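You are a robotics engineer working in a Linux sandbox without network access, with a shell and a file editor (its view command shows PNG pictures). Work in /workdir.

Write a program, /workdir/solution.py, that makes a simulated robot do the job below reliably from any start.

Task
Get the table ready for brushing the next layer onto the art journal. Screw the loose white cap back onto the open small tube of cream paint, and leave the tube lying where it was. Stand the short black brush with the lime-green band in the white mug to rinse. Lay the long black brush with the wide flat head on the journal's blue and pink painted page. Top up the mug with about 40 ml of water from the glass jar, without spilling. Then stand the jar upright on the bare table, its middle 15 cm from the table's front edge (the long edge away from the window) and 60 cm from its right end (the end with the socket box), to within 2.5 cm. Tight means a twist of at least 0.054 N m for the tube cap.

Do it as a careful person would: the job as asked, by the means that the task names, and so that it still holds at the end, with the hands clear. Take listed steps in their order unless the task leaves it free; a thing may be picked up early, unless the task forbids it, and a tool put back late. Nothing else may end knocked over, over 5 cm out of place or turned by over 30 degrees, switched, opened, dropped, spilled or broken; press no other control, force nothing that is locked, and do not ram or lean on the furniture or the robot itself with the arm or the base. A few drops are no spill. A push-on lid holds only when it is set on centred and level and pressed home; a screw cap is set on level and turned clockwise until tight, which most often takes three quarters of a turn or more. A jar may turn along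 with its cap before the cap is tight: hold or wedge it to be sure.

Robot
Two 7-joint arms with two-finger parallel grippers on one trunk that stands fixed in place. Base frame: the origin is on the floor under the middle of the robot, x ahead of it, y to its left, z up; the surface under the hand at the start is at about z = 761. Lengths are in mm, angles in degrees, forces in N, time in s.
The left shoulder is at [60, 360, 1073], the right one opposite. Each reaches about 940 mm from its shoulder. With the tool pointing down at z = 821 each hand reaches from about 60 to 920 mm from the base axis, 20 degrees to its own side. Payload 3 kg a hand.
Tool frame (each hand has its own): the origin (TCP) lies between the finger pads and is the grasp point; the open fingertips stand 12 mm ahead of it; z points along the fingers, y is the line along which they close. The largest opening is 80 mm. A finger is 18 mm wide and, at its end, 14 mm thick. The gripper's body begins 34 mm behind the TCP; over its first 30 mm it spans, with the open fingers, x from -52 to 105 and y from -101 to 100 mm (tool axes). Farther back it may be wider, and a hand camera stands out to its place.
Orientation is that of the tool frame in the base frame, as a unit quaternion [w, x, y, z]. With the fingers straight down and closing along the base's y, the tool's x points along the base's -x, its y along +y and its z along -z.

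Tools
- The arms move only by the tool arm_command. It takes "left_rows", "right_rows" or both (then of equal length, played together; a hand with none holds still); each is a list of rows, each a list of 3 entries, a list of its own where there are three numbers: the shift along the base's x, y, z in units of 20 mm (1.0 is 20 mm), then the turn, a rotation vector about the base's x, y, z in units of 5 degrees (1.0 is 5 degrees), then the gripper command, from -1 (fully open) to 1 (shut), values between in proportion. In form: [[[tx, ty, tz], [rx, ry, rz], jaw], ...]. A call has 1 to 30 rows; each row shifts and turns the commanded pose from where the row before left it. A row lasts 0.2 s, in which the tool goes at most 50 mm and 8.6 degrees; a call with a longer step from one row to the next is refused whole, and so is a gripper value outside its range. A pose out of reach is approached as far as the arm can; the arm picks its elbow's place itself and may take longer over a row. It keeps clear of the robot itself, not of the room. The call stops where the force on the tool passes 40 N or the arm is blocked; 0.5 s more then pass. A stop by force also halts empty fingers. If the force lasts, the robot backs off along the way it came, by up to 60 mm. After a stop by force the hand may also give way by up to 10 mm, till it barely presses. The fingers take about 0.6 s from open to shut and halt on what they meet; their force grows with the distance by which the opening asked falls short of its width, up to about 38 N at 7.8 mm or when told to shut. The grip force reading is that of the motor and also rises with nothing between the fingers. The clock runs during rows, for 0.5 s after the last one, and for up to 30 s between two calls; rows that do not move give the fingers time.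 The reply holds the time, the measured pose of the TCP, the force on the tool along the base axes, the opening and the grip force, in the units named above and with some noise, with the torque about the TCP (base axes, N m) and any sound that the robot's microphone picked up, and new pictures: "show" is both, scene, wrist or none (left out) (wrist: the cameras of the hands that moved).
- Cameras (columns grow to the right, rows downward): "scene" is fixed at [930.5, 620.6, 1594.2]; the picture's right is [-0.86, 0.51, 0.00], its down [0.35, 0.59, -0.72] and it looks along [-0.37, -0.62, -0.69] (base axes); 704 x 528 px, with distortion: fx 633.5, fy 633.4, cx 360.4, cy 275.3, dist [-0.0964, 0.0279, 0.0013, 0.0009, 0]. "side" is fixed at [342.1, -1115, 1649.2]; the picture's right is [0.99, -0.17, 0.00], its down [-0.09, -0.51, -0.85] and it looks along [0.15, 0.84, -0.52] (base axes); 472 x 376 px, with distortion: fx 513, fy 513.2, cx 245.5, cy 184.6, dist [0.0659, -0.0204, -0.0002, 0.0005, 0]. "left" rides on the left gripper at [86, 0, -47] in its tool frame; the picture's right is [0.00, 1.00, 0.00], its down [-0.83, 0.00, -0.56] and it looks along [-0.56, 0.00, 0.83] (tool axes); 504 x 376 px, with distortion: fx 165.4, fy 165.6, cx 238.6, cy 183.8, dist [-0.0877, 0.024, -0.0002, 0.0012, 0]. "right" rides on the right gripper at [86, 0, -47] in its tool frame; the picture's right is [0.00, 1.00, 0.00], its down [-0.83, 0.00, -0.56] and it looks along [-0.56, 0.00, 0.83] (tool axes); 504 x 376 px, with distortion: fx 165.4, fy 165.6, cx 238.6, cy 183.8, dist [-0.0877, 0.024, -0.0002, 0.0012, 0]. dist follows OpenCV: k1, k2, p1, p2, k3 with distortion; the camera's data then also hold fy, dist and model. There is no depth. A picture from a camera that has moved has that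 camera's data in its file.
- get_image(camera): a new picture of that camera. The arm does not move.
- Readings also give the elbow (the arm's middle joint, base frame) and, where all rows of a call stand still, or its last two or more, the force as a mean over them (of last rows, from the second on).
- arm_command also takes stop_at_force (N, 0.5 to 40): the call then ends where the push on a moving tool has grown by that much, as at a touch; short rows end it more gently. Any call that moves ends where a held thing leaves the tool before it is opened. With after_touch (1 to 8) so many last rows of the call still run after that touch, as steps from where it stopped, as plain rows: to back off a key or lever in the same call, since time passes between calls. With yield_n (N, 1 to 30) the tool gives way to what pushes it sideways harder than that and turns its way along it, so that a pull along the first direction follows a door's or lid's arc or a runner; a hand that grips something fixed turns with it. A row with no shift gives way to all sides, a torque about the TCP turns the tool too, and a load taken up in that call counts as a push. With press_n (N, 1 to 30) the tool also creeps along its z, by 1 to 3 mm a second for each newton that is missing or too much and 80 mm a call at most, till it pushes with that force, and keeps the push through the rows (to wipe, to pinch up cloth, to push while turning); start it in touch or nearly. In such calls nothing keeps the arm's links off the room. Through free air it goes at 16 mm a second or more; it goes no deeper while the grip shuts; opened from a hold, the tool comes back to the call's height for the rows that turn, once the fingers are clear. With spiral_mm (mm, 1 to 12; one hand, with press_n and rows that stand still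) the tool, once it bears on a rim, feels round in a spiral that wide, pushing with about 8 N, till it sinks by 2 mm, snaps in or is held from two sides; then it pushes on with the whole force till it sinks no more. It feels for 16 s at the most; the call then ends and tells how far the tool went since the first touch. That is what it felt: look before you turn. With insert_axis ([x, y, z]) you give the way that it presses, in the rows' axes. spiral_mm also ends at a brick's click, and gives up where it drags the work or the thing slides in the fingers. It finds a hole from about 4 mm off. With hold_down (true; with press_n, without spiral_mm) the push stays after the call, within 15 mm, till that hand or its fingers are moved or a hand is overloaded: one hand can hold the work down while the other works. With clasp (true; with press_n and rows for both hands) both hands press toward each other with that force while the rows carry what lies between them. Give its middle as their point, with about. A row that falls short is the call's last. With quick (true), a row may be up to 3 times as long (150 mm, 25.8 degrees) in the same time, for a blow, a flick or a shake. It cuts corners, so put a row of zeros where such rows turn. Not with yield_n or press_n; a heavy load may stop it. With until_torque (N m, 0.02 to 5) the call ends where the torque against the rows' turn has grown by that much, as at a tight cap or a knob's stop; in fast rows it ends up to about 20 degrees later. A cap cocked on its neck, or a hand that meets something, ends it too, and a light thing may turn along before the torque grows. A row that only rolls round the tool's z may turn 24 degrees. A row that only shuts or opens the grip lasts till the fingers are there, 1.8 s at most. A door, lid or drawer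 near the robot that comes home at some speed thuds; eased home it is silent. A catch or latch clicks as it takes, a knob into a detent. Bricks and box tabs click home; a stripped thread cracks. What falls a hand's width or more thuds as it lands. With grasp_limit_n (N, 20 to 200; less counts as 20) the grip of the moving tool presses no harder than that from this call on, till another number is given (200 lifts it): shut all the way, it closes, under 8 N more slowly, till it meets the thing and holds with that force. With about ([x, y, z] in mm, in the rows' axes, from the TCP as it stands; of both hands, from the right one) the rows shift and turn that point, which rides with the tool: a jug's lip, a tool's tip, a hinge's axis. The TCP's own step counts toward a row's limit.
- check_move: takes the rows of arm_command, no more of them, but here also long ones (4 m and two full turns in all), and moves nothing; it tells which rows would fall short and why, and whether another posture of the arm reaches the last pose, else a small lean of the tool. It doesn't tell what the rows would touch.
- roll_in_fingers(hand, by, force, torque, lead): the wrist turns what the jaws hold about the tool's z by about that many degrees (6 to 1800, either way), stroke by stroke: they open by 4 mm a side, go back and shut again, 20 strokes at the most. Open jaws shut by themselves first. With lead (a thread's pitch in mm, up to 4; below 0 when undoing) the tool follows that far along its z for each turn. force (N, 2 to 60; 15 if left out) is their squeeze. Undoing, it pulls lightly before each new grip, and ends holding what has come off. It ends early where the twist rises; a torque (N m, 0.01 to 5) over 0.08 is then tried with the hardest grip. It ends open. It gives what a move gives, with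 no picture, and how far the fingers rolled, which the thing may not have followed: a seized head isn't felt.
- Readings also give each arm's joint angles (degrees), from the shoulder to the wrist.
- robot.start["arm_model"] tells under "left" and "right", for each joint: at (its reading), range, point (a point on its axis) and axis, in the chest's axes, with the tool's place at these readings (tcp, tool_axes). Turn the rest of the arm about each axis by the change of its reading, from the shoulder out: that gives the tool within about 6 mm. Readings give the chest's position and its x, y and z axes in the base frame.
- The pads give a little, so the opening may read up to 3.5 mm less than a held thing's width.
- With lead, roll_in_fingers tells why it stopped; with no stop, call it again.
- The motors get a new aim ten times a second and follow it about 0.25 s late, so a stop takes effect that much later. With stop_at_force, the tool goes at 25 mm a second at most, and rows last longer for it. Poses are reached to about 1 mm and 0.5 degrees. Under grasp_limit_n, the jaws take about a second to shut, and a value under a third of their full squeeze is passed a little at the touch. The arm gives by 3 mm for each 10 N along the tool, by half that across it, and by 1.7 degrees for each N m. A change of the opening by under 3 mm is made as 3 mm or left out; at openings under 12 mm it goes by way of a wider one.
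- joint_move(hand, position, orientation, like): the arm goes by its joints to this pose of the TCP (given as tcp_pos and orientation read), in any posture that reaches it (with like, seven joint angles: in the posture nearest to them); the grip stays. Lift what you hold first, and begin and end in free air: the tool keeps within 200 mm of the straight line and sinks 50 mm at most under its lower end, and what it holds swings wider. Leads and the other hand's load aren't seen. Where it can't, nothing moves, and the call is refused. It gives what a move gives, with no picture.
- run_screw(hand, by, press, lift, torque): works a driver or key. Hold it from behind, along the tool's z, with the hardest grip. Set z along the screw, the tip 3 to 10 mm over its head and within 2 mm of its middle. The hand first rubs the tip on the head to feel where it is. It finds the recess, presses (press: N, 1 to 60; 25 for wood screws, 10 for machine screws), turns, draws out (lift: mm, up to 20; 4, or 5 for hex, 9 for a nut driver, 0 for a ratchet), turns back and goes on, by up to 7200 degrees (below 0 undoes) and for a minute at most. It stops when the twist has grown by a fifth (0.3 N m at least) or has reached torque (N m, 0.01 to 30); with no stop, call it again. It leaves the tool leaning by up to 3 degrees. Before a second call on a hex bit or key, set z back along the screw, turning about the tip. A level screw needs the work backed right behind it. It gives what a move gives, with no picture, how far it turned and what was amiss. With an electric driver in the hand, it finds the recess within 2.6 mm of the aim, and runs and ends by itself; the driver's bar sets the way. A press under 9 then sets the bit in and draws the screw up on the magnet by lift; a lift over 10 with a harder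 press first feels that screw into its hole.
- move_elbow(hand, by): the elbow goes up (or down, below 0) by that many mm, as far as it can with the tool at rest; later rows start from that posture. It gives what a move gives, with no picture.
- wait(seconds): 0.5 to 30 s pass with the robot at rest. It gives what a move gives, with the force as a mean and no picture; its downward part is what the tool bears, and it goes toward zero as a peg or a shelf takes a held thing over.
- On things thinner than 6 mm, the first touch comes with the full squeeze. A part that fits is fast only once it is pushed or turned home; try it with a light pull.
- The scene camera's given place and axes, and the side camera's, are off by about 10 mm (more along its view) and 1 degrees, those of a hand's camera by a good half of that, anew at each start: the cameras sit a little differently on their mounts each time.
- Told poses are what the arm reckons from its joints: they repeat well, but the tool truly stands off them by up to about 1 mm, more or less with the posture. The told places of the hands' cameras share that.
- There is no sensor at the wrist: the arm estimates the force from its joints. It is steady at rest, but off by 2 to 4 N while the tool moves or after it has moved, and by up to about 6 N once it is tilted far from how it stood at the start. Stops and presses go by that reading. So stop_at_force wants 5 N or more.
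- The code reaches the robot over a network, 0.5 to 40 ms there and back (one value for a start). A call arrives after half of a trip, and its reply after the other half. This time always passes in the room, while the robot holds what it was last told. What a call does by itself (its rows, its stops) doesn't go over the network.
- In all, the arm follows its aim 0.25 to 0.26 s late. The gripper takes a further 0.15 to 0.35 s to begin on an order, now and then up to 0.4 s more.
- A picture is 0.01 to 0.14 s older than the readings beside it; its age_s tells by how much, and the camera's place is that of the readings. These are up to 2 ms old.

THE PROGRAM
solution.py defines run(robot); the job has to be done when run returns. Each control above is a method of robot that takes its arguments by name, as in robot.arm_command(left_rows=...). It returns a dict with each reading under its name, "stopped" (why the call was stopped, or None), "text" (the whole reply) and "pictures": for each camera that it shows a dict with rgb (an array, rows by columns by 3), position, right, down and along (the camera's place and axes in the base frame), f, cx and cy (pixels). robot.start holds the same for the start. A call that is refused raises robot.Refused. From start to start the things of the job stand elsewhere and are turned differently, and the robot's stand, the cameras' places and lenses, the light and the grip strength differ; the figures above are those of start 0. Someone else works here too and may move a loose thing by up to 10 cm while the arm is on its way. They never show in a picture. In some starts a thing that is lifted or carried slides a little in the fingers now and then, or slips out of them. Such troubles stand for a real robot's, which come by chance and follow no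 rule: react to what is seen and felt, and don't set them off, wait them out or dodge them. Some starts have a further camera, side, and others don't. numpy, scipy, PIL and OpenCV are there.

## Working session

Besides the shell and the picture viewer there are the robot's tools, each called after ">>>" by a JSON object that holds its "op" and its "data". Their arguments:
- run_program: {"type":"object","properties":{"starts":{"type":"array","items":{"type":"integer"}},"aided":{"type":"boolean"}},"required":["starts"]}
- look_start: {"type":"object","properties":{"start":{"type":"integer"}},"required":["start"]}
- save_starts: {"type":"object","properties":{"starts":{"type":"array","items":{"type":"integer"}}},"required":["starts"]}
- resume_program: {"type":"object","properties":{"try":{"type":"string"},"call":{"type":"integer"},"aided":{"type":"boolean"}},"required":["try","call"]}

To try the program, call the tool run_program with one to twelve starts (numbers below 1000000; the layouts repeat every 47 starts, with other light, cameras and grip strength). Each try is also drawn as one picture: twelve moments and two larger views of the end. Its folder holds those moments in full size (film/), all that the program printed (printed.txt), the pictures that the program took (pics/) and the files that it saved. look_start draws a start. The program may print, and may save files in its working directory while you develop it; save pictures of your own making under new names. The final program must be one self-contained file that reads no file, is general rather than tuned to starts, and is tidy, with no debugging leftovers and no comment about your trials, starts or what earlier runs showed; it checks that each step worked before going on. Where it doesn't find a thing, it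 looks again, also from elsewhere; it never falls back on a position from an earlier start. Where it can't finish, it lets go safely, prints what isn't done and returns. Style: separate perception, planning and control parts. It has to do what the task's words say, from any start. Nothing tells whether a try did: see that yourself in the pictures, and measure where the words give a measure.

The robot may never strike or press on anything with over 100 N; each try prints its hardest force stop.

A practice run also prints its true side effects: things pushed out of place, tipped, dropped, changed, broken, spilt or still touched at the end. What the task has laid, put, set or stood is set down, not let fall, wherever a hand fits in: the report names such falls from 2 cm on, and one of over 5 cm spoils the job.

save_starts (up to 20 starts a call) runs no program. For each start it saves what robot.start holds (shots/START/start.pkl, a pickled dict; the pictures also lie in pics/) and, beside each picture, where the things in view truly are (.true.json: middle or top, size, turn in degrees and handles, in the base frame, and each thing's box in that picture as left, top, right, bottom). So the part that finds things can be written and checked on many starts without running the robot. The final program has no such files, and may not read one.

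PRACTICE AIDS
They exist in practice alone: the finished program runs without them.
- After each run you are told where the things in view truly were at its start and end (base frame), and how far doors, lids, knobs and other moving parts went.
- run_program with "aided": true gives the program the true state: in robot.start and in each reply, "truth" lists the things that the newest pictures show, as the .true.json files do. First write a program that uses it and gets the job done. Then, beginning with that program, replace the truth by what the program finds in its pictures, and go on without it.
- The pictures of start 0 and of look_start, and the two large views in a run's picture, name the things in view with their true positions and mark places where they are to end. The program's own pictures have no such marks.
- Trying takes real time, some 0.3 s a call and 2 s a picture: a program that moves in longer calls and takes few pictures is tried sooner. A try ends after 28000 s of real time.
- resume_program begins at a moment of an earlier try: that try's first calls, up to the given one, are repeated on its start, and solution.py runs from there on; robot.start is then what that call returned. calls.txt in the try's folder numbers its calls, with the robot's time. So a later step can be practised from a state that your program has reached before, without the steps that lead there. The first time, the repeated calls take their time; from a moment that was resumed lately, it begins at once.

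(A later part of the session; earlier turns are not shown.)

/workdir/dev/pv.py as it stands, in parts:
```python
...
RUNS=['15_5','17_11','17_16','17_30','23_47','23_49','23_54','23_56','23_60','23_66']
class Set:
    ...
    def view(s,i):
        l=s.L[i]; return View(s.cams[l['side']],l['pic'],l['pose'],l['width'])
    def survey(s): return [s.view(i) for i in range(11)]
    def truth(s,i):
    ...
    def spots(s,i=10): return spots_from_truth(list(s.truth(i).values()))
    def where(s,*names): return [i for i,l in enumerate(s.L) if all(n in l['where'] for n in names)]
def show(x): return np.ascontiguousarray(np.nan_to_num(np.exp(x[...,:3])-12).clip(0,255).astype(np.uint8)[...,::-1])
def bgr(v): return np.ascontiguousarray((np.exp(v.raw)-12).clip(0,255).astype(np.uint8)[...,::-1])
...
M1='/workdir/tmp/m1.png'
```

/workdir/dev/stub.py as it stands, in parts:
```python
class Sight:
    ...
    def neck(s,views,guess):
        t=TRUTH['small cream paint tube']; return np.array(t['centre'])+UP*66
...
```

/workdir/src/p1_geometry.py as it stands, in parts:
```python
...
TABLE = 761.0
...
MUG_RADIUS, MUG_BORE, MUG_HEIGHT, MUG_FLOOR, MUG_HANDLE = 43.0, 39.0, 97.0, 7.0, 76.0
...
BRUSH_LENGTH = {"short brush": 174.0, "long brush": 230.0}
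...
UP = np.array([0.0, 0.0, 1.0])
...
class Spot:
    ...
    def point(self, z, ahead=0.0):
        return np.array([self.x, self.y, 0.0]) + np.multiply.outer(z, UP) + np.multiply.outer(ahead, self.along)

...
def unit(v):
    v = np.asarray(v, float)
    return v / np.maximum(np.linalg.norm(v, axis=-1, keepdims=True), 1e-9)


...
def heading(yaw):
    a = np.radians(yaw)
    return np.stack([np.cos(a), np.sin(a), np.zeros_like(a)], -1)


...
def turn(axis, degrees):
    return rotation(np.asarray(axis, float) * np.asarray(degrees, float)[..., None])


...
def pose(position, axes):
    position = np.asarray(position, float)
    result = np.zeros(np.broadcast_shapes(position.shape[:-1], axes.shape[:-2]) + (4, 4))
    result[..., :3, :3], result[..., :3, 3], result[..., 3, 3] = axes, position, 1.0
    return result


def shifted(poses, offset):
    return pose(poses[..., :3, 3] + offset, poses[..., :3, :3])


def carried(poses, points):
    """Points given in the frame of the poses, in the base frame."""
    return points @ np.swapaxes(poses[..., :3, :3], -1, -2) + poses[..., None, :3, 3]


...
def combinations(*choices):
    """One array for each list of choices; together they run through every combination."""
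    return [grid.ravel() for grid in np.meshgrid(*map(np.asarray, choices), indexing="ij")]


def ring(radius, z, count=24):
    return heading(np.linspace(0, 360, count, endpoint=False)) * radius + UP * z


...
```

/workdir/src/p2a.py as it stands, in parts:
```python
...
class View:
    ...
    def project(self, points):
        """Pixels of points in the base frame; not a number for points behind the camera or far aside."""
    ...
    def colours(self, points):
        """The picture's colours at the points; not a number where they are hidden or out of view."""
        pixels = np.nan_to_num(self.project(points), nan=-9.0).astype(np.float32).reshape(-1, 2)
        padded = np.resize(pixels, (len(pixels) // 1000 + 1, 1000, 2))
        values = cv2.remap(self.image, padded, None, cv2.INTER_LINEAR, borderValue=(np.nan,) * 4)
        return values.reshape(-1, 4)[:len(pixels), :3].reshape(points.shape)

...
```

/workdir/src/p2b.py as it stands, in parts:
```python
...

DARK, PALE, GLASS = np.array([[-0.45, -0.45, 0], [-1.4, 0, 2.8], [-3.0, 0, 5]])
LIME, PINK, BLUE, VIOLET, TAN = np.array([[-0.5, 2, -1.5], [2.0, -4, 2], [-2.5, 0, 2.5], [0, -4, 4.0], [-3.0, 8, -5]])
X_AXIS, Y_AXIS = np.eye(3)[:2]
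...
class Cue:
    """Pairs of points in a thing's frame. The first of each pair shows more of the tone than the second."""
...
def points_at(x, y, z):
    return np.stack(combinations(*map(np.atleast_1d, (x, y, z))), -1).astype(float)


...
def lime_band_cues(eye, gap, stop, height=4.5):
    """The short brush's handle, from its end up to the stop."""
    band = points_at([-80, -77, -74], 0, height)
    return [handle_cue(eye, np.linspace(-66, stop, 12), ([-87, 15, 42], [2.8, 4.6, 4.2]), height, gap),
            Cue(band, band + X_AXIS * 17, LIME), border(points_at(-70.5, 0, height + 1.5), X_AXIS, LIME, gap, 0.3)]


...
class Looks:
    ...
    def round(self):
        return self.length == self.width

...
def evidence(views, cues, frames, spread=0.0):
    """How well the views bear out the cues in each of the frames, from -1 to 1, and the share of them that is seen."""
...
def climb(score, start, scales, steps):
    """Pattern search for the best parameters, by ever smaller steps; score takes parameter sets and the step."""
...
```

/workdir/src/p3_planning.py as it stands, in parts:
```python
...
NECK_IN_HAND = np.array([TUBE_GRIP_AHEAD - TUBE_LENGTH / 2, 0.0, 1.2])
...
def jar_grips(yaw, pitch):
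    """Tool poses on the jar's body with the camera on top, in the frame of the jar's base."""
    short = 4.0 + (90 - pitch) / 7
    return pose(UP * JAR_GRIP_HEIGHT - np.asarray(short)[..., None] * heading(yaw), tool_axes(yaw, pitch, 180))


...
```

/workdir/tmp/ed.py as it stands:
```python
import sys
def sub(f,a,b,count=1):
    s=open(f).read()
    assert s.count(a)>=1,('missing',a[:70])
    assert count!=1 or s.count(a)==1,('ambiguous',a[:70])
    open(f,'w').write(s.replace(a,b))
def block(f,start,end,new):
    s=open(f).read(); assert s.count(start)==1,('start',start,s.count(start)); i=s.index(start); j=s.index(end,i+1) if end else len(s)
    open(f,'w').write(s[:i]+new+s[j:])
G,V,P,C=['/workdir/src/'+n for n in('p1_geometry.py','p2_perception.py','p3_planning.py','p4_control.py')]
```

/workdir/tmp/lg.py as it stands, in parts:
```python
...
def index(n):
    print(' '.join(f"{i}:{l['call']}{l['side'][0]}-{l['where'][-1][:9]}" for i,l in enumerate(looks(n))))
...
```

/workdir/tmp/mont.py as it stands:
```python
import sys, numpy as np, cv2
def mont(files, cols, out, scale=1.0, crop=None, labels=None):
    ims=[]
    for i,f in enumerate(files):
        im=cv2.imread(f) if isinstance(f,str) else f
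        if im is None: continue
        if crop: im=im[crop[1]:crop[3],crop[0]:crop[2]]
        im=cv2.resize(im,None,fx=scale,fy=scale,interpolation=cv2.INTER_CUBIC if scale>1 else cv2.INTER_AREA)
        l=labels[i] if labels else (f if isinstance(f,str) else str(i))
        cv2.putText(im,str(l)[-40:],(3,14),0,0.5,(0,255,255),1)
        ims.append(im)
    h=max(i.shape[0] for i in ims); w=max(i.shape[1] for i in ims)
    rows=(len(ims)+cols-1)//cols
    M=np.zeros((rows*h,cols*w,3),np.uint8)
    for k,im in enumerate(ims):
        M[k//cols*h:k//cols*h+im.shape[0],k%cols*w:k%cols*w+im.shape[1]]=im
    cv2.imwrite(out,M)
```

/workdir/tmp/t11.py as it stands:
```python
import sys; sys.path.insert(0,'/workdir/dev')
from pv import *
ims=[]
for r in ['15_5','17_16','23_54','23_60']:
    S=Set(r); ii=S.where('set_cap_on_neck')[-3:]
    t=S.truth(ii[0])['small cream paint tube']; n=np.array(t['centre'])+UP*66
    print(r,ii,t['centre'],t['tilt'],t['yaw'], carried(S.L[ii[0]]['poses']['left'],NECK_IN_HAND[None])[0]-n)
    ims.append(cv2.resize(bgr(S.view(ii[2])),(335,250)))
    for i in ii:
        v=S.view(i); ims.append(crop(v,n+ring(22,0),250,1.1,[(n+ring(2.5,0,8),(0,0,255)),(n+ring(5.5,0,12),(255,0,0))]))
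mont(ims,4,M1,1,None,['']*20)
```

View /workdir/tmp/m1.png

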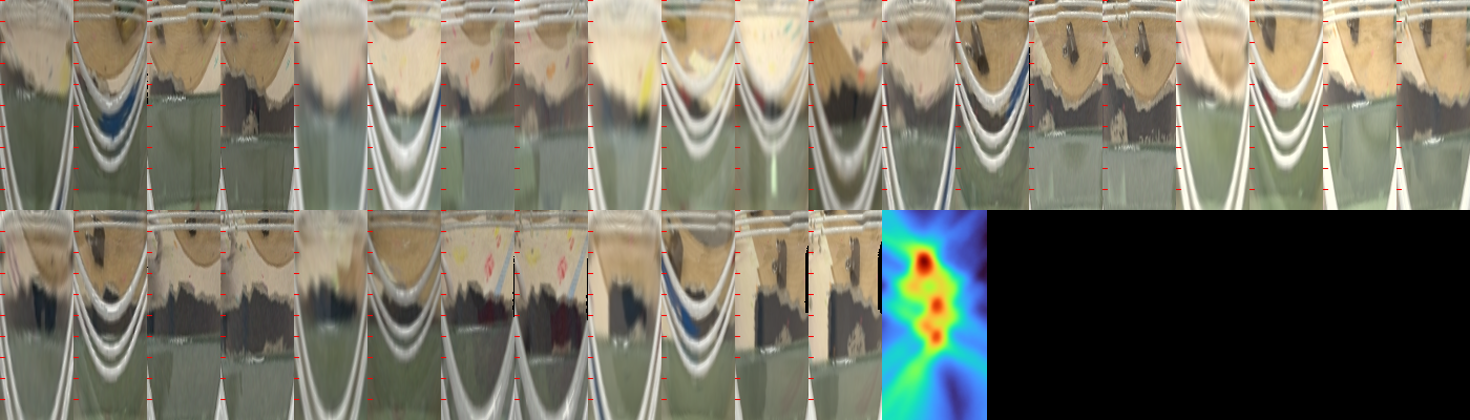

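```bash
cd /workdir && sed -i "s/\['15_5','17_16','23_54','23_60'\]/['17_11','23_56','23_54','23_60']/" tmp/t11.py && python tmp/t11.py
```

```text
17_11 [18, 19, 20] [425.0, 59.0, 893.0] 1 -180.0 [0.54 0.15 0.4 ]
23_56 [18, 19, 20] [476.0, 60.0, 893.0] 0 179.0 [-0.01 -0.4   0.2 ]
23_54 [18, 19, 20] [476.0, 58.0, 893.0] 1 179.0 [-0.2   0.89  0.5 ]
23_60 [18, 19, 20] [476.0, 60.0, 895.0] 0 180.0 [-0.34 -0.84 -1.3 ]
```

View /workdir/tmp/m1.png

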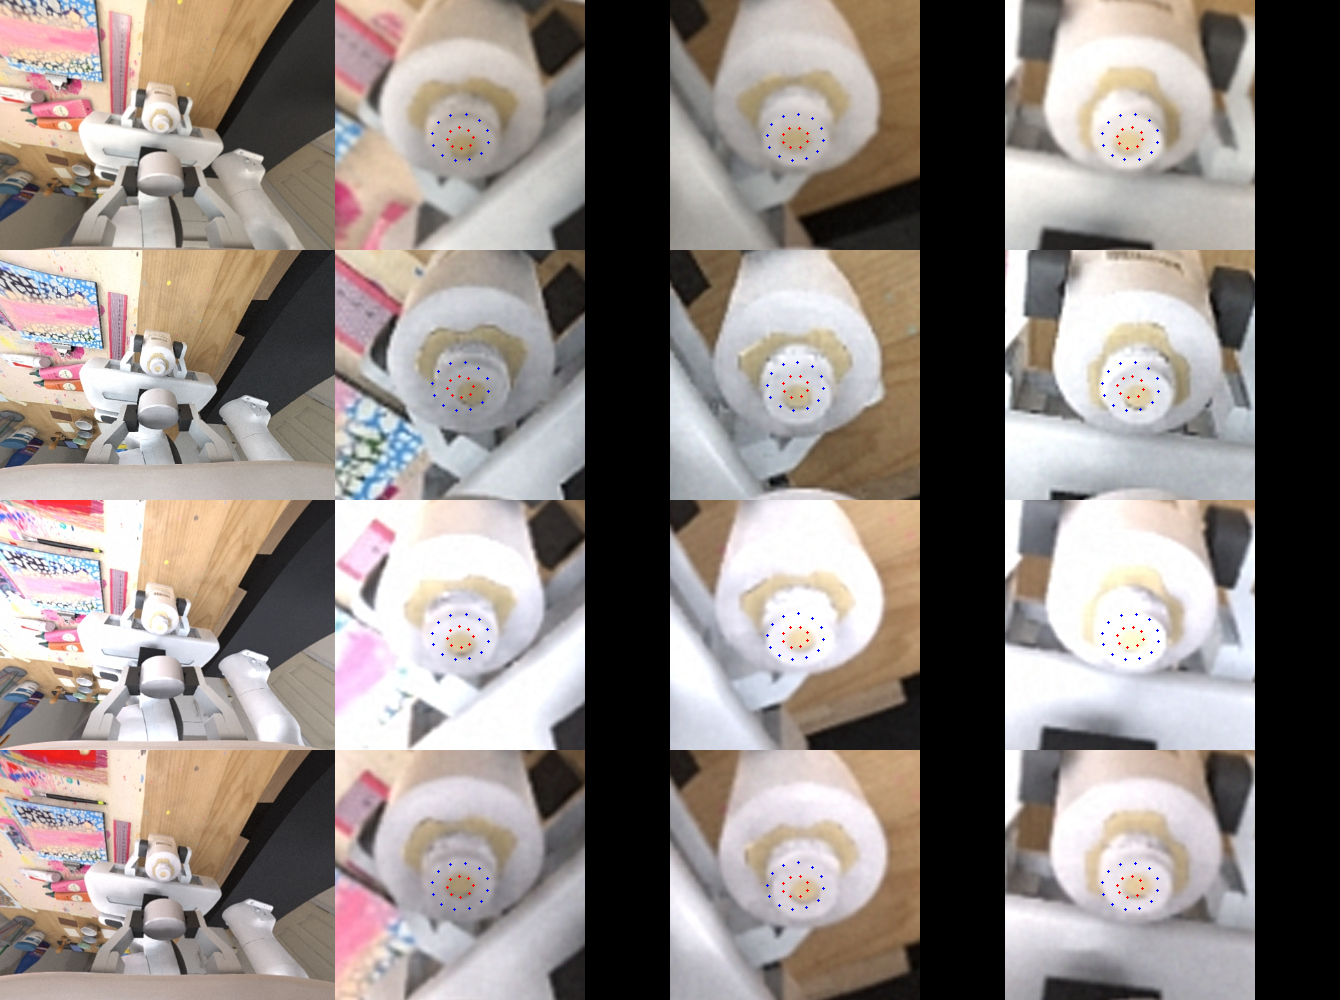

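```bash
cd /workdir && cat tmp/t9.py tmp/t8.py; python - <<'E'
import sys; sys.path.insert(0,'/workdir/tmp')
from lg import *
for r in ['23_54','23_56','22_16']: index(r); print()
E
```

```text
import sys; sys.path.insert(0,'/workdir/dev')
from pv import *
def hd(views, mug, mode):
    loop = np.array([[48,0,80],[54, 0, 80], [61, 0, 76], [65,0,70],[67, 0, 63], [68, 0, 55],[67,0,48], [64, 0, 40], [60, 0, 32], [54, 0, 27.0]])
    yaws = np.arange(-180.0, 180, 3)
    points, ridges = carried(pose(mug.point(TABLE), turn(UP, yaws)), loop), []
    for view in views:
        across = 8.5 * unit(np.cross(np.gradient(points, axis=1), points - view.centre))
        middle, left, right = (view.colours(points + side * across) for side in (0, -1, 1))
        if mode==0: ridge = np.tanh(3*(np.linalg.norm(2 * middle - left - right, axis=-1) - np.linalg.norm(left - right, axis=-1)))
        elif mode==1: ridge = np.tanh(12*np.minimum((middle-left)@[0,-1,1],(middle-right)@[0,-1,1]))
        elif mode==2: ridge = np.tanh(10*np.minimum((middle-left)@[-.5,-.5,1],(middle-right)@[-.5,-.5,1]))
        elif mode>=3:
            grey=np.exp(-((middle-middle[...,1:2]-[.07,0,-.02])**2).sum(-1)/.1**2)
            a=np.tanh(12*np.minimum((middle-left)@[0,-1,1],(middle-right)@[0,-1,1])); b=np.tanh(3*(np.linalg.norm(2 * middle - left - right, axis=-1) - np.linalg.norm(left - right, axis=-1)))
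            ridge=grey*b if mode==3 else grey*(a+b) if mode==4 else a+b if mode==5 else grey*np.tanh(6*np.minimum(np.linalg.norm(middle-left,axis=-1),np.linalg.norm(middle-right,axis=-1)))
        sight = points[..., None, :] + np.arange(0, 150, 6)[:, None] * unit(view.centre - points)[..., None, :] - mug.point(TABLE)
        hidden = ((np.linalg.norm(sight[..., :2], axis=-1) < MUG_RADIUS + 3) & (sight[..., 2] < MUG_HEIGHT + 3)).any(-1)
        ridges.append(np.where(hidden, np.nan, ridge * view.sharpness(points) ** 2))
    ridges = np.concatenate(ridges, 1); ridges=ridges-np.nanmedian(ridges)
    score = np.nansum(ridges, 1) / np.sqrt(np.isfinite(ridges).sum(1) + 4)
    return yaws, ndimage.gaussian_filter1d(score, 0.8, mode="wrap")
for r in RUNS:
    S=Set(r); V=S.survey(); T=S.spots(); m=fitted(V,'mug',T['mug'],None)[0]; out=[]
    for mode in range(7):
        y,s=hd(V,m,mode); s=(s-np.median(s)); near=abs(wrap(y-T['mug'].yaw))<20
        out.append('%5.1f'%(s[near].max()/s[~near].max()))
    print(r,*out)
import sys; sys.path.insert(0,'/workdir/dev')
from pv import *
ims=[]
for r in sys.argv[1:]:
    S=Set(r); V=S.survey(); T=S.spots(); t=time.time()
    h,c=height_map(V,[np.vstack([ring(R,0),ring(R,H)])+T[n].point(TABLE) for n,R,H in(('mug',45,97),('jar',37,128))])
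    im=heat(h,0,90); tc=truth_scene(list(S.truth(10).values())).clutter
    im=cv2.resize(im,None,fx=2,fy=2,interpolation=0); e=cv2.Canny(cv2.resize((tc>0).astype(np.uint8)*255,None,fx=2,fy=2,interpolation=0),50,100)>0; im[e]=255
    ims.append(top(im))
mont(ims,3,M1,.7,None,sys.argv[1:])
0:6l-look_arou 1:9l-look_arou 2:12l-look_arou 3:15l-look_arou 4:20l-look_arou 5:27r-look_arou 6:30r-look_arou 7:33r-look_arou 8:36r-look_arou 9:39r-look_arou 10:44r-look_arou 11:49r-close_in 12:52r-close_in 13:55r-close_in 14:65l-close_in 15:68l-close_in 16:71l-close_in 17:80l-cap_tube 18:84r-set_cap_o 19:87r-set_cap_o 20:90r-set_cap_o 21:98r-screw_on 22:109l-put_tube_ 23:114l-close_in 24:117l-close_in 25:120l-close_in 26:125l-close_in 27:128l-close_in 28:131l-close_in 29:139l-close_in 30:142l-close_in 31:149l-stand_sho 32:152l-stand_sho 33:158r-close_in 34:161r-close_in 35:164r-close_in 36:172r-close_in 37:175r-close_in 38:178r-close_in 39:186r-lay_brush 40:196l-lay_long_ 41:202r-close_in 42:205r-close_in 43:208r-close_in 44:216r-pour_and_ 45:219r-pour_and_ 46:222r-pour 47:225r-pour 48:228r-pour 49:232r-pour_and_ 50:236r-put_jar_a 51:243r-put_jar_a 52:246r-put_jar_a

0:6l-look_arou 1:9l-look_arou 2:12l-look_arou 3:15l-look_arou 4:20l-look_arou 5:27r-look_arou 6:30r-look_arou 7:33r-look_arou 8:36r-look_arou 9:39r-look_arou 10:44r-look_arou 11:49r-close_in 12:52r-close_in 13:55r-close_in 14:65l-close_in 15:68l-close_in 16:71l-close_in 17:80l-cap_tube 18:84r-set_cap_o 19:87r-set_cap_o 20:90r-set_cap_o 21:98r-screw_on 22:107l-look_arou 23:110l-look_arou 24:113l-look_arou 25:116l-look_arou 26:121l-look_arou 27:128r-look_arou 28:131r-look_arou 29:134r-look_arou 30:137r-look_arou 31:140r-look_arou 32:145r-look_arou 33:151l-close_in 34:154l-close_in 35:157l-close_in 36:170l-put_tube_ 37:176r-close_in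 38:179r-close_in 39:182r-close_in 40:190r-close_in 41:193r-close_in 42:200r-stand_sho 43:203r-stand_sho 44:208r-close_in 45:211r-close_in 46:214r-close_in 47:222r-close_in 48:225r-close_in 49:228r-close_in 50:236r-lay_brush 51:246l-lay_long_ 52:252r-close_in 53:255r-close_in 54:258r-close_in 55:266r-pour_and_ 56:269r-pour_and_ 57:272r-pour 58:275r-pour 59:278r-pour 60:282r-pour_and_ 61:285r-put_jar_a 62:292r-put_jar_a 63:295r-put_jar_a

0:6l-look_arou 1:9l-look_arou 2:12l-look_arou 3:15l-look_arou 4:20l-look_arou 5:27r-look_arou 6:30r-look_arou 7:33r-look_arou 8:36r-look_arou 9:39r-look_arou 10:44r-look_arou 11:52l-look_arou 12:55l-look_arou 13:58l-look_arou 14:61l-look_arou 15:66l-look_arou 16:73r-look_arou 17:76r-look_arou 18:79r-look_arou 19:82r-look_arou 20:85r-look_arou 21:90r-look_arou 22:95r-close_in 23:98r-close_in 24:101r-close_in 25:111l-close_in 26:114l-close_in 27:117l-close_in 28:126l-cap_tube 29:130r-set_cap_o 30:133r-set_cap_o 31:136r-set_cap_o 32:144r-screw_on 33:155l-put_tube_ 34:161l-look_arou 35:164l-look_arou 36:167l-look_arou 37:170l-look_arou 38:175l-look_arou 39:182r-look_arou 40:185r-look_arou 41:188r-look_arou 42:191r-look_arou 43:194r-look_arou 44:199r-look_arou 45:205l-close_in 46:208l-close_in 47:211l-close_in 48:220l-cap_tube 49:242l-put_tube_ 50:247l-close_in 51:250l-close_in 52:253l-close_in 53:268l-lay_brush 54:273l-close_in 55:276l-close_in 56:279l-close_in 57:287l-close_in 58:290l-close_in 59:297l-stand_sho 60:300l-stand_sho 61:306r-close_in 62:309r-close_in 63:312r-close_in 64:323l-look_arou 65:326l-look_arou 66:329l-look_arou 67:332l-look_arou 68:337l-look_arou 69:344r-look_arou 70:347r-look_arou 71:350r-look_arou 72:353r-look_arou 73:356r-look_arou 74:361r-look_arou 75:366r-close_in 76:369r-close_in 77:372r-close_in 78:380r-close_in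 79:383r-close_in 80:386r-close_in 81:394r-lay_brush 82:399r-close_in 83:402r-close_in 84:405r-close_in 85:413r-pour_and_ 86:416r-pour_and_ 87:419r-pour 88:422r-pour 89:425r-pour 90:429r-pour_and_ 91:432r-put_jar_a 92:439r-put_jar_a 93:442r-put_jar_a
```

```bash
cd /workdir && cat > src/p2d.py <<'E'


def find_neck(views, guess):
    """The tip of the upright tube's neck, where a dot of paint lies in a white ring."""
    def score(tips, _=None):
        dot, white = (np.array([view.colours(tips[:, None] + ring(radius, 0, 12)) @ YELLOW for view in views]) for radius in (1.5, 4.3))
        return np.nan_to_num(np.tanh(dot - white)).mean((0, 2))

    across = np.arange(-12, 12.1, 1.5)
    tips = guess + points_at(across, across, np.arange(-21, 12.1, 1.5))
    tip = climb(score, tips[score(tips).argmax()], [1, 1, 1], (0.8, 0.4, 0.2))
    return tip, score(tip[None])[0]


def standing_frames(mug, stances):
    """Frames of the short brush in the mug, given the side on which it leans on the rim and the place of its tip."""
    rim = mug.point(TABLE + MUG_HEIGHT) + heading(stances[:, 0]) * (MUG_BORE - 4)
    tip = mug.point(TABLE + MUG_FLOOR + 3) + heading(stances[:, 0]) * stances[:, 1:2] + heading(stances[:, 0] + 90) * stances[:, 2:]
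    down = unit(tip - rim)
    level = unit(np.cross(UP, down))
    return pose(tip - down * BRUSH_LENGTH["short brush"] / 2, np.stack([down, level, np.cross(down, level)], -1))


def find_standing_brush(views, mug):
    """The tip and the end of the short brush as it leans in the mug, and how well the views bear it out."""
    def score(stances, spread):
        return evidence(views, lambda eye, gap: lime_band_cues(eye, gap, -30, 0.0), standing_frames(mug, stances), spread)[0]

    stances = np.stack(combinations(np.arange(0.0, 360, 6), np.arange(-38, 1, 9.5), np.arange(-27, 28, 9)), -1)
    stances = stances[np.hypot(stances[:, 1], stances[:, 2]) < MUG_BORE + 2]
    fits = np.array([climb(score, stances[i], [2, 2, 2], (1.5, 0.7)) for i in np.argsort(-score(stances, 3.0))[:6]])
    scores = score(fits, 0.0)
    return carried(standing_frames(mug, fits)[scores.argmax()], np.outer([0.5, -0.5], X_AXIS) * BRUSH_LENGTH["short brush"]), scores.max()


def glass_ring_cues(eye, gap):
    return [Cue(np.vstack([ring(radius, z, 36)] * 2), np.vstack([ring(radius + side * spread, z + side * rise, 36) for side in (-1, 1)]), GLASS)
            for radius, z, spread, rise in ((29.25, 127.25, 1.5 + gap, 1), (31.25, 119.75, 1 + gap, 2), (31.25, 114.5, 1 + gap, 2))]


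def find_held_jar(view, held):
    """The tool's pose in the jar's frame, from the bright rings of its neck. The jar may slide or turn between the pads."""
    def frames(slides):
        return view.tool @ pose(slides[:, :3] * [1, 0, 1], turn(Y_AXIS, slides[:, 1])) @ np.linalg.inv(held)

    def score(slides, spread):
        return evidence([view], glass_ring_cues, frames(slides), spread)[0] - 0.002 * np.linalg.norm(slides, axis=1)

    slides = points_at(np.arange(-16, 16.1, 2), np.arange(-6, 6.1, 3), np.arange(-8, 8.1, 2))
    best = climb(score, slides[score(slides, 1.0).argmax()], [1, 1, 1], (1.0, 0.5, 0.25))
    return np.linalg.inv(frames(best[None])[0]) @ view.tool, score(best[None], 0.0)[0], best
E
python - <<'E'
import sys; sys.path.insert(0,'/workdir/tmp')
from ed import *
sub('/workdir/src/p2b.py',"DARK, PALE, GLASS = np.array([[-0.45, -0.45, 0], [-1.4, 0, 2.8], [-3.0, 0, 5]])","DARK, PALE, GLASS, YELLOW = np.array([[-0.45, -0.45, 0], [-1.4, 0, 2.8], [-3.0, 0, 5], [1.0, 3, -4]])")
E
cat > tmp/t12.py <<'E'
import sys; sys.path.insert(0,'/workdir/dev')
from pv import *
warnings.simplefilter('ignore')
for r in RUNS+['22_16','22_30']:
    S=Set(r); ii=S.where('set_cap_on_neck')[-3:]; out=[r]
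    if ii:
        t=S.truth(ii[0])['small cream paint tube']; n=np.array(t['centre'])+UP*66; g=carried(S.L[ii[0]]['poses']['left'],NECK_IN_HAND[None])[0]
        V=[S.view(i) for i in ii]; f,s=find_neck(V,g); out+=['neck',f-n,f-g,round(s,2),'false',round(find_neck(V,g+[25,25,0])[1],2)]
    ii=[i for i,l in enumerate(S.L) if l['where'][-1]=='stand_short_brush']
    if ii:
        t=S.truth(ii[-1])['lime-banded brush']; a=heading(t['yaw'])*np.cos(np.radians(t['tilt']))-UP*np.sin(np.radians(t['tilt'])); e=np.array(t['centre'])+np.array([[92.],[-82]])*a
        m=S.spots(ii[-1])['mug']; t0=time.time()
        f,s=find_standing_brush([S.view(i) for i in ii],m); out+=['stand',(f-e).round().ravel(),round(s,2),[round(find_standing_brush([S.view(i)],m)[1],2) for i in ii],round(time.time()-t0,1)]
        jj=[i for i in S.where('stand_short_brush','close_in')][-2:]; out+=['empty',round(find_standing_brush([S.view(i) for i in jj],m)[1],2),round(find_standing_brush(S.survey(),S.spots()['mug'])[1],2)]
        jj=[i for i in S.where('look_around') if i>ii[-1]][:11]
        if jj: out+=['resurvey',round(find_standing_brush([S.view(i) for i in jj],m)[1],2)]
    print(*out)
E
python tmp/t12.py
```

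```text
15_5 neck [0.15 0.75 1.3 ] [-0.6  0.9  1.2] 0.71 false 0.25 stand [-23. -47.  15.  26.  43. -14.] 0.86 [np.float64(0.88), np.float64(0.92)] 0.2 empty 0.36 0.19
17_11 neck [0.34 0.35 1.3 ] [-0.2  0.2  0.9] 0.71 false 0.33 stand [-0.  0.  1.  2.  1.  1.] 0.74 [np.float64(0.77), np.float64(0.72)] 0.1 empty 0.33 0.13
17_16
17_30 neck [-0.01 -0.1   2.  ] [ 0.4 -1.1  1.7] 0.66 false 0.38 stand [10. 14.  7.  2.  3. 13.] 0.81 [np.float64(0.84), np.float64(0.78)] 0.1 empty 0.25 0.14
23_47 neck [0.  0.6 1. ] [0.  0.9 1.7] 0.72 false 0.35 stand [-5. -5.  1.  5.  0. -7.] 0.87 [np.float64(0.87), np.float64(0.3)] 0.1 empty 0.28 0.22
23_49
23_54 neck [ 0.   -0.41  1.8 ] [ 0.2 -1.3  1.3] 0.62 false 0.32 stand [ 16. -48.  14. -10.  50. -11.] 0.84 [np.float64(0.84), np.float64(0.26)] 0.2 empty 0.31 0.22
23_56 neck [-1.31  0.9   1.9 ] [-1.3  1.3  1.7] 0.71 false 0.34 stand [-1. -4.  1.  1.  2. -4.] 0.91 [np.float64(0.93), np.float64(0.87)] 0.1 empty 0.39 0.19
23_60 neck [-0.94 -1.24  1.3 ] [-0.6 -0.4  2.6] 0.73 false 0.27 stand [  2. -18.  13.   8.  27.  -1.] 0.74 [np.float64(0.77), np.float64(0.77)] 0.1 empty 0.27 0.17
23_66 neck [-0.01 -2.11  1.61] [ 0.4 -2.6 -4.7] 0.74 false 0.29 stand [ 2.  6.  0. -2.  4.  0.] 0.64 [np.float64(0.64), np.float64(0.87)] 0.1 empty 0.42 0.16
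22_16 neck [ 1.39 -1.1   0.6 ] [ 0.6 -1.3 -6. ] 0.72 false 0.27 stand [-7. -5.  1.  3.  1. -8.] 0.81 [np.float64(0.85), np.float64(0.79)] 0.1 empty 0.28 0.18 resurvey 0.57
22_30 neck [ 0.59 -0.21  0.8 ] [ 0.2 -0.9  0.9] 0.64 false 0.4 stand [13. 19.  5. -0. -1. 16.] 0.79 [np.float64(0.83), np.float64(0.76)] 0.1 empty 0.27 0.13
```

```bash
cd /workdir && cat > tmp/t13.py <<'E'
import sys; sys.path.insert(0,'/workdir/dev')
from pv import *
warnings.simplefilter('ignore')
ims=[]
for r in RUNS+['22_16','22_30']:
    S=Set(r); ii=S.where('pour_and_set_jar')
    if len(ii)<9: continue
    tool=S.L[ii[3]]['pose']; pitch=min([76,83,90],key=lambda p:abs(p-np.degrees(np.arccos(-tool[2,2])))); held=jar_grips(0.,float(pitch)); print(r,pitch)
    for k,i in enumerate(ii[3:10]):
        v=S.view(i); h,s,b=find_held_jar(v,held); J=v.tool@np.linalg.inv(h); t=S.truth(i)['water jar']
        if k in(0,1,3,5): print('   ',i,round(s,2),b,'centre err',carried(J,UP[None]*64)[0]-t['centre'],'tilt',round(np.degrees(np.arccos(J[2,2])),1),t['tilt'],'t',S.L[i]['t'])
        if k in(1,3) and len(ims)<6:
            im=bgr(v)
            for p in v.project(carried(J,np.vstack([ring(29.25,127.25,36),ring(31.25,119.75,36),ring(31.25,114.5,36)]))): cv2.circle(im,tuple(np.rint(p).astype(int).tolist()),1,(0,0,255),-1)
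            ims.append(im)
mont(ims,3,M1,.9,None,['']*20)
E
python tmp/t13.py
```

```text
15_5 90
    57 0.58 [-1.25 -0.75  0.75] centre err [ 0.93  0.14 -1.3 ] tilt 0.8 0 t 487.9
    58 0.55 [-1.   -1.25  0.  ] centre err [-0.77 -0.07 -1.  ] tilt 1.6 0 t 489.9
    60 0.48 [-2.    0.25  1.5 ] centre err [ 0.53 -2.11 -0.78] tilt 56.3 56 t 498.9
    62 0.56 [-1.25 -0.75  0.75] centre err [ 0.67  0.23 -1.2 ] tilt 0.8 0 t 509.2
17_11 76
    59 0.39 [0.   1.   1.75] centre err [ 2.02  0.49 -1.59] tilt 1.2 0 t 506.6
    60 0.41 [-0.25 -0.25  0.75] centre err [ 0.38  0.51 -0.9 ] tilt 0.7 0 t 512.5
    62 0.45 [0.  0.5 0. ] centre err [-1.09  1.02 -0.44] tilt 56.4 56 t 521.3
    64 0.34 [-0.5   1.75  0.75] centre err [-0.07  0.71 -0.74] tilt 2.0 3 t 531.4
17_30 76
    101 0.09 [-5.5  -3.75  8.5 ] centre err [29.08 -2.62 51.9 ] tilt 99.8 0 t 911.2
    102 0.15 [-14.5    4.25  -5.75] centre err [ 13.2   -1.17 130.14] tilt 91.7 0 t 921.9
    104 0.06 [14.5  -6.    3.75] centre err [-43.71 -28.31 255.66] tilt 36.5 0 t 940.3
    106 0.08 [-9.25  5.75 -9.  ] centre err [-51.   -34.11  10.1 ] tilt 5.9 0 t 946.6
23_47 90
    41 0.6 [-1.   0.   0.5] centre err [ 1.7   0.06 -1.  ] tilt 0.1 0 t 372.7
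    42 0.54 [-1.5   1.    1.25] centre err [ 2.34  0.61 -1.63] tilt 1.0 0 t 375.2
    44 0.44 [-1.25  1.    0.75] centre err [ 0.91 -0.26 -1.11] tilt 55.7 56 t 384.1
    46 0.58 [-1.5   1.    1.25] centre err [ 1.82  0.93 -1.24] tilt 0.9 0 t 394.5
23_54 90
    44 0.43 [ 2.   -1.75 -1.25] centre err [-1.76 -2.11  2.28] tilt 1.9 0 t 371.0
    45 0.5 [0.25 0.25 0.5 ] centre err [ 0.24 -0.75  0.66] tilt 0.2 0 t 372.9
    47 0.32 [-1.25  1.    1.25] centre err [ 1.24 -1.52 -0.47] tilt 56.2 57 t 381.8
    49 0.5 [0.5 0.  0.5] centre err [-0.1  -0.35  0.03] tilt 0.3 0 t 392.4
23_56 83
    55 0.69 [ 0.    0.   -0.25] centre err [-0.03 -0.7  -0.4 ] tilt 0.4 1 t 467.8
    56 0.67 [0. 0. 0.] centre err [-0.12 -1.01  0.2 ] tilt 0.1 0 t 470.8
    58 0.46 [-1.   1.5  1. ] centre err [ 1.22 -0.96 -1.12] tilt 55.8 57 t 480.0
    60 0.66 [ 0.25 -0.25 -0.25] centre err [-0.42 -1.11  0.04] tilt 0.5 0 t 490.5
23_60 90
    41 0.59 [ 0.    0.   -1.25] centre err [-0.38  0.1  -0.11] tilt 0.4 1 t 367.8
    42 0.48 [ 0.5 -0.5 -1.5] centre err [-0.4   0.48  0.76] tilt 0.7 1 t 371.7
    44 0.35 [-0.75  0.   -1.25] centre err [-1.28 -0.3   0.04] tilt 56.6 57 t 380.6
    46 0.5 [ 0.75 -0.5  -1.75] centre err [-1.57  1.22  0.81] tilt 0.8 1 t 390.8
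23_66 90
    75 0.49 [ 2.25  5.5  -7.75] centre err [-4.65 -3.19  2.62] tilt 5.8 1 t 637.8
    76 0.51 [ 1.75  5.25 -7.75] centre err [-3.59 -5.3   2.6 ] tilt 5.3 0 t 640.8
    78 0.39 [-1.5  -1.   -2.25] centre err [-2.02 -1.76 -0.44] tilt 56.9 56 t 649.9
    80 0.48 [ 1.    5.25 -6.  ] centre err [-1.99 -3.54  1.85] tilt 5.1 0 t 660.5
22_16 76
    85 0.6 [ 0.   -1.75 -0.25] centre err [-0.82  0.29  0.5 ] tilt 1.7 1 t 714.3
    86 0.49 [-0.5  -1.25  0.5 ] centre err [-0.04 -0.57 -0.02] tilt 1.2 0 t 718.3
    88 0.34 [-0.25 -1.5   0.25] centre err [-0.23 -0.07  0.16] tilt 57.3 57 t 727.3
    90 0.46 [-0.5  -0.75  0.75] centre err [ 0.55 -0.28  0.16] tilt 0.7 0 t 737.8
22_30 76
    61 0.11 [1.5 3.  4. ] centre err [20.12 -1.53 51.73] tilt 93.4 0 t 587.5
    62 0.12 [ 6.    1.5  -7.75] centre err [ -5.43   0.25 125.61] tilt 94.4 0 t 598.4
    64 0.08 [-4.5 -3.  -9. ] centre err [-61.26 -40.91 250.09] tilt 33.4 0 t 618.7
    66 0.06 [14.    6.25  2.25] centre err [-37.01 -25.21  29.01] tilt 6.2 0 t 624.2
```

View /workdir/tmp/m1.png

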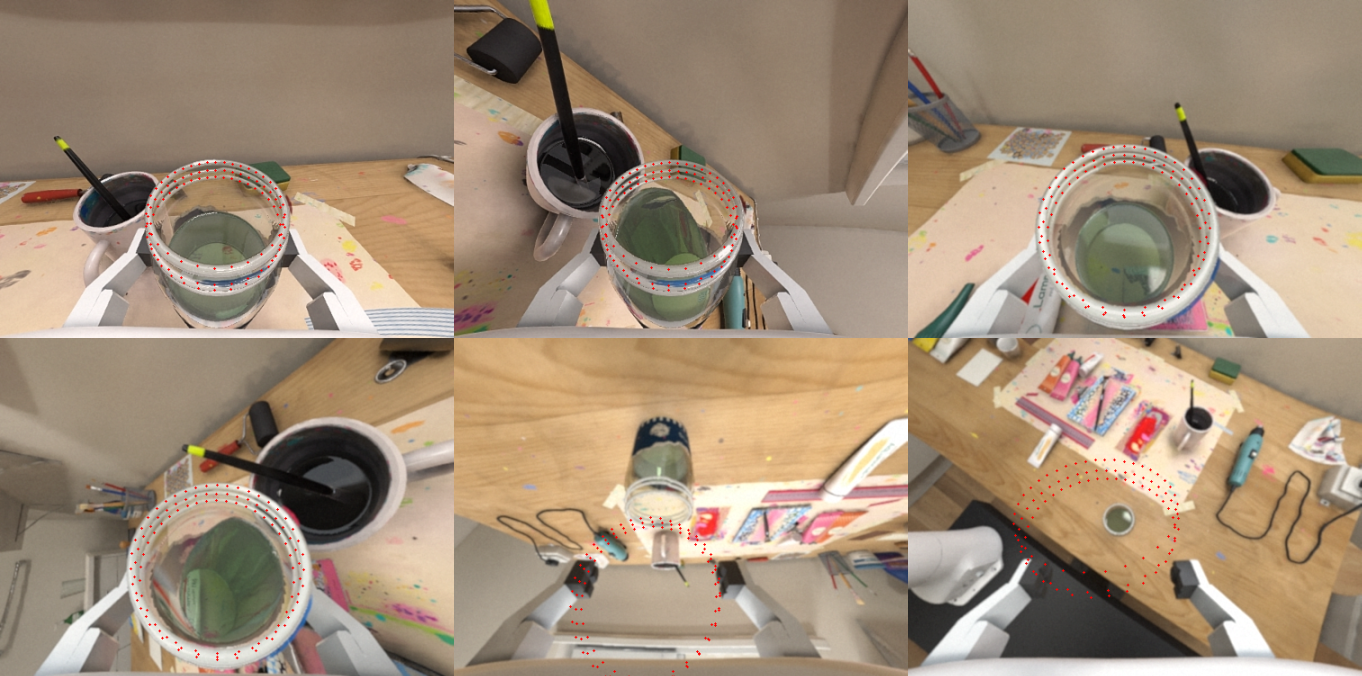

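```bash
cd /workdir && python - <<'E'
import sys; sys.path.insert(0,'/workdir/tmp')
from ed import *
block('/workdir/src/p2d.py','def find_held_jar',None,'''def find_held_jar(view, held):
    """The tool's pose in the frame of the jar, which may have slid between the pads, from the bright rings of its neck."""
    def frames(slides):
        return view.tool @ shifted(np.linalg.inv(held), slides)

    def score(slides, spread):
        return evidence([view], glass_ring_cues, frames(slides), spread)[0]

    slides = points_at(np.arange(-24, 24.1, 1.5), 0, np.arange(-12, 12.1, 1.5))
    best = climb(score, slides[score(slides, 1.0).argmax()], [1, 0.5, 1], (1.0, 0.5, 0.25))
    return np.linalg.inv(frames(best[None])[0]) @ view.tool, score(best[None], 0.0)[0], best
''')
E
cat > tmp/t13.py <<'E'
import sys; sys.path.insert(0,'/workdir/dev')
from pv import *
warnings.simplefilter('ignore')
ims=[];lab=[]
for r in RUNS+['22_16','22_30']:
    S=Set(r); ii=[i for i,l in enumerate(S.L) if l['where'][-1]=='pour_and_set_jar']
    if len(ii)<3: continue
    tool=S.L[ii[0]]['pose']; pitch=min([76,83,90],key=lambda p:abs(p-np.degrees(np.arccos(-tool[2,2])))); held=jar_grips(0.,float(pitch)); print(r,pitch)
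    for i in ii+[ii[-1]+1]:
        v=S.view(i); h,s,b=find_held_jar(v,held); J=v.tool@np.linalg.inv(h); t=S.truth(i)['water jar']
        print('   ',i,round(s,2),b,'centre err',carried(J,UP[None]*64)[0]-t['centre'],'t',S.L[i]['t'])
        a,z=np.meshgrid(np.arange(-110,110,2.),np.arange(95,35,-.4)); P=carried(J,(heading(-a)*33+z[...,None]*UP)); im=show(v.colours(P)); im[::25,:5]=(0,0,255); ims.append(im); lab.append(f'{r[3:]} {i}')
mont(ims,8,M1,1.5,None,lab)
E
python tmp/t13.py
```

```text
15_5 90
    57 0.61 [-1.25  0.88  1.  ] centre err [ 1.3  -0.8  -1.25] t 487.9
    58 0.61 [-1.25  1.12  0.75] centre err [ 0.3  -1.31 -1.17] t 489.9
    62 0.6 [-1.25  0.75  1.  ] centre err [ 1.1  -0.56 -1.15] t 509.2
    63 0.44 [-1.    0.38  1.5 ] centre err [ 1.18 -1.56 -0.9 ] t 517.8
17_11 76
    59 0.52 [0.25 1.62 0.75] centre err [ 0.43 -0.82 -1.23] t 506.6
    60 0.56 [0.   1.75 0.5 ] centre err [ 0.52 -1.24 -0.56] t 512.5
    64 0.51 [ 0.5   2.   -0.75] centre err [-1.61 -1.53  0.38] t 531.4
    65 0.5 [ 1.    1.   -0.25] centre err [-1.51  0.69  0.23] t 540.8
17_30 76
    107 0.41 [-3.   1.5  1. ] centre err [ 1.77 -1.29 -0.81] t 957.9
    108 0.36 [-3.25  0.5   0.75] centre err [ 0.43 -1.14 -0.56] t 964.2
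    112 0.35 [-3.25  0.5   0.75] centre err [ 0.19 -0.95 -1.53] t 983.6
    113 0.36 [-2.75  1.    1.25] centre err [ 0.99 -0.97 -1.68] t 989.7
23_47 90
    41 0.65 [-0.5   0.75  0.  ] centre err [ 1.22 -0.7  -0.5 ] t 372.7
    42 0.67 [-0.5   1.25  0.25] centre err [ 1.32 -0.92 -0.7 ] t 375.2
    46 0.65 [-0.25  1.    0.  ] centre err [ 0.5  -0.41 -0.05] t 394.5
    47 0.46 [0.   0.25 0.25] centre err [ 0.03 -0.36  0.2 ] t 403.2
23_54 90
    44 0.6 [0.75 1.38 0.5 ] centre err [ 0.96 -1.89  1.14] t 371.0
    45 0.59 [0.75 1.25 0.  ] centre err [ 0.52 -2.1   1.14] t 372.9
    49 0.63 [0.5  1.5  0.75] centre err [ 1.   -1.4   0.03] t 392.4
    50 0.65 [ 0.5   0.38 -0.25] centre err [ 0.98 -1.85  0.3 ] t 400.9
23_56 83
    55 0.7 [ 0.25  0.12 -0.5 ] centre err [-0.15 -0.92 -0.12] t 467.8
    56 0.68 [ 0.   -0.12  0.  ] centre err [-0.19 -0.91  0.2 ] t 470.8
    60 0.66 [0.25 0.   0.  ] centre err [-0.15 -0.91  0.03] t 490.5
    61 0.68 [ 0.25  0.12 -0.25] centre err [-0.   -0.6   0.01] t 498.3
23_60 90
    41 0.7 [ 0.25  1.   -1.5 ] centre err [-0.83 -0.82  0.15] t 367.8
    42 0.61 [ 0.25  1.   -1.  ] centre err [-0.17 -0.7   0.54] t 371.7
    46 0.59 [ 0.25  0.88 -1.25] centre err [-1.3   0.15  0.34] t 390.8
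    47 0.56 [ 0.25  1.25 -1.  ] centre err [-0.74 -0.62  0.45] t 397.6
23_66 90
    75 0.46 [ 1.5   0.75 -6.  ] centre err [-4.33 -3.88  1.39] t 637.8
    76 0.47 [ 1.5   0.25 -6.5 ] centre err [-3.7  -5.91  1.9 ] t 640.8
    80 0.48 [ 1.75  0.12 -6.5 ] centre err [-3.18 -5.52  2.16] t 660.5
    81 0.62 [-1.75  1.75 -1.25] centre err [ 1.25 -0.79 -1.35] t 669.6
22_16 76
    85 0.6 [-0.5   0.    0.75] centre err [ 0.64  0.22 -0.06] t 714.3
    86 0.47 [-0.75 -0.25  0.75] centre err [ 0.58 -0.3  -0.2 ] t 718.3
    90 0.44 [-0.5  -0.12  0.75] centre err [ 0.81 -0.15  0.24] t 737.8
    91 0.43 [-0.5  -0.12  1.  ] centre err [ 1.27 -0.67  0.04] t 744.6
22_30 76
    67 0.38 [-2.    1.25  1.25] centre err [ 1.41 -1.38 -0.65] t 634.9
    68 0.34 [-1.5   1.12  1.  ] centre err [ 0.14 -1.8  -0.02] t 640.5
    72 0.32 [-1.75  0.88  1.25] centre err [ 0.83 -1.35 -0.86] t 659.8
    73 0.35 [-1.75  1.    1.5 ] centre err [ 0.69 -1.23 -0.61] t 665.8
```

View /workdir/tmp/m1.png

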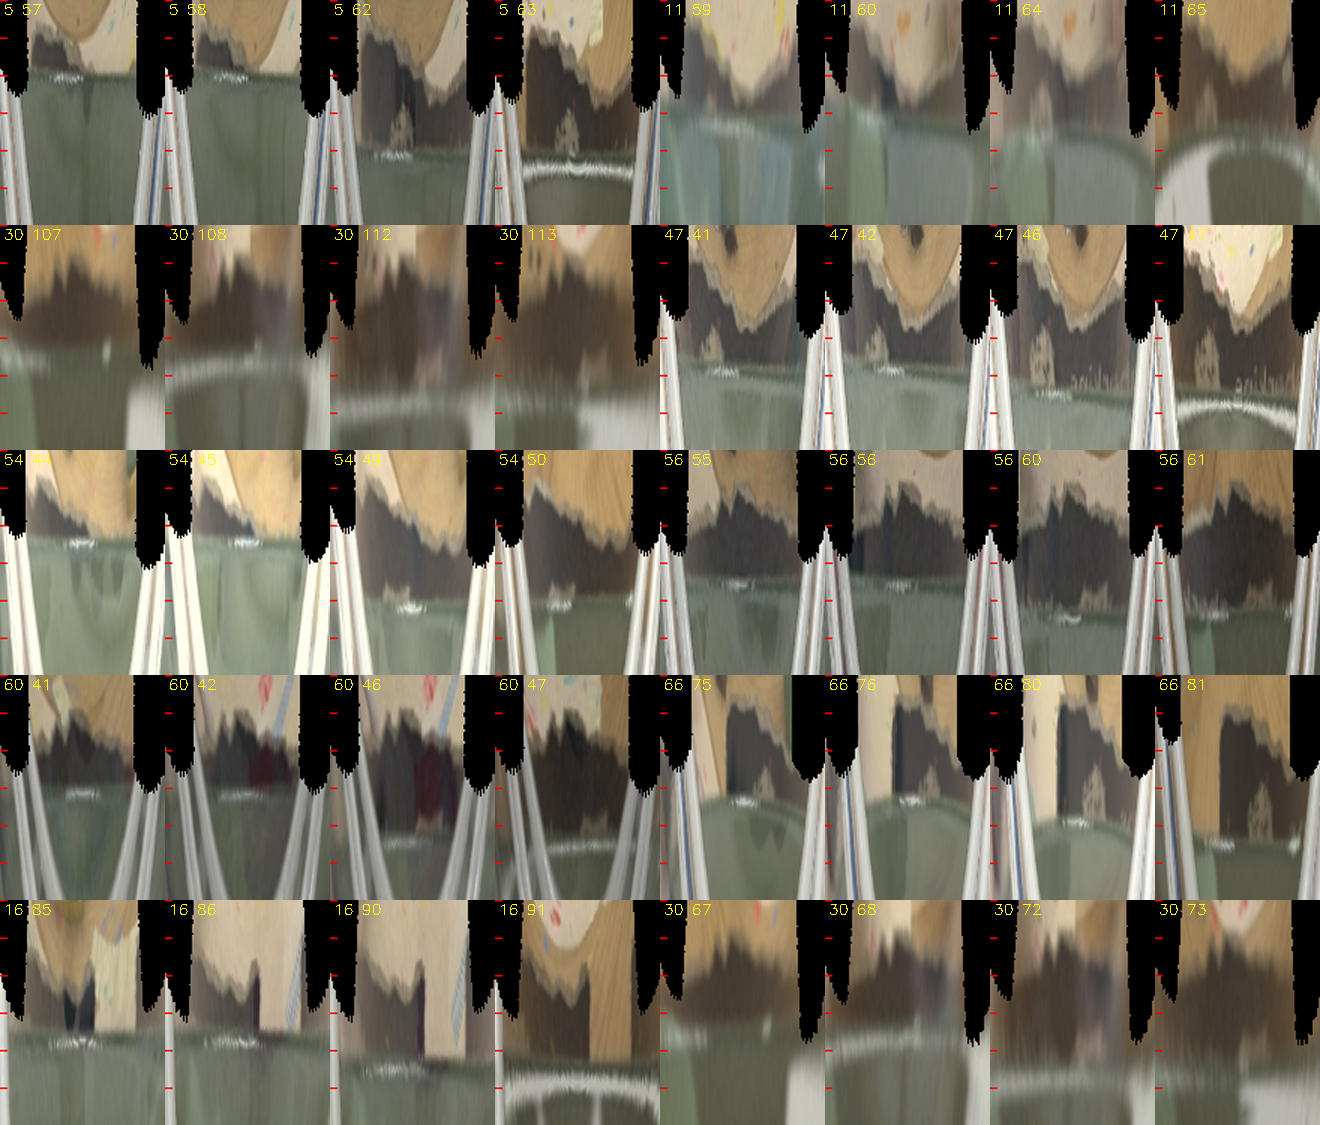

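```bash
cd /workdir && cat > tmp/t14.py <<'E'
import sys; sys.path.insert(0,'/workdir/dev')
from pv import *
ims=[];lab=[]
for r,ii in [('17_11',(60,64,65)),('22_30',(67,68,72)),('23_66',(76,81)),('22_16',(86,91)),('23_47',(42,47))]:
    S=Set(r)
    for i in ii:
        v=S.view(i); ims.append(cv2.resize(bgr(v)[140:370,125:355],None,fx=1.5,fy=1.5,interpolation=cv2.INTER_CUBIC)); lab.append(f'{r} {i}')
mont(ims,4,M1,1,None,lab)
E
python tmp/t14.py
```

```text
(no output)
```

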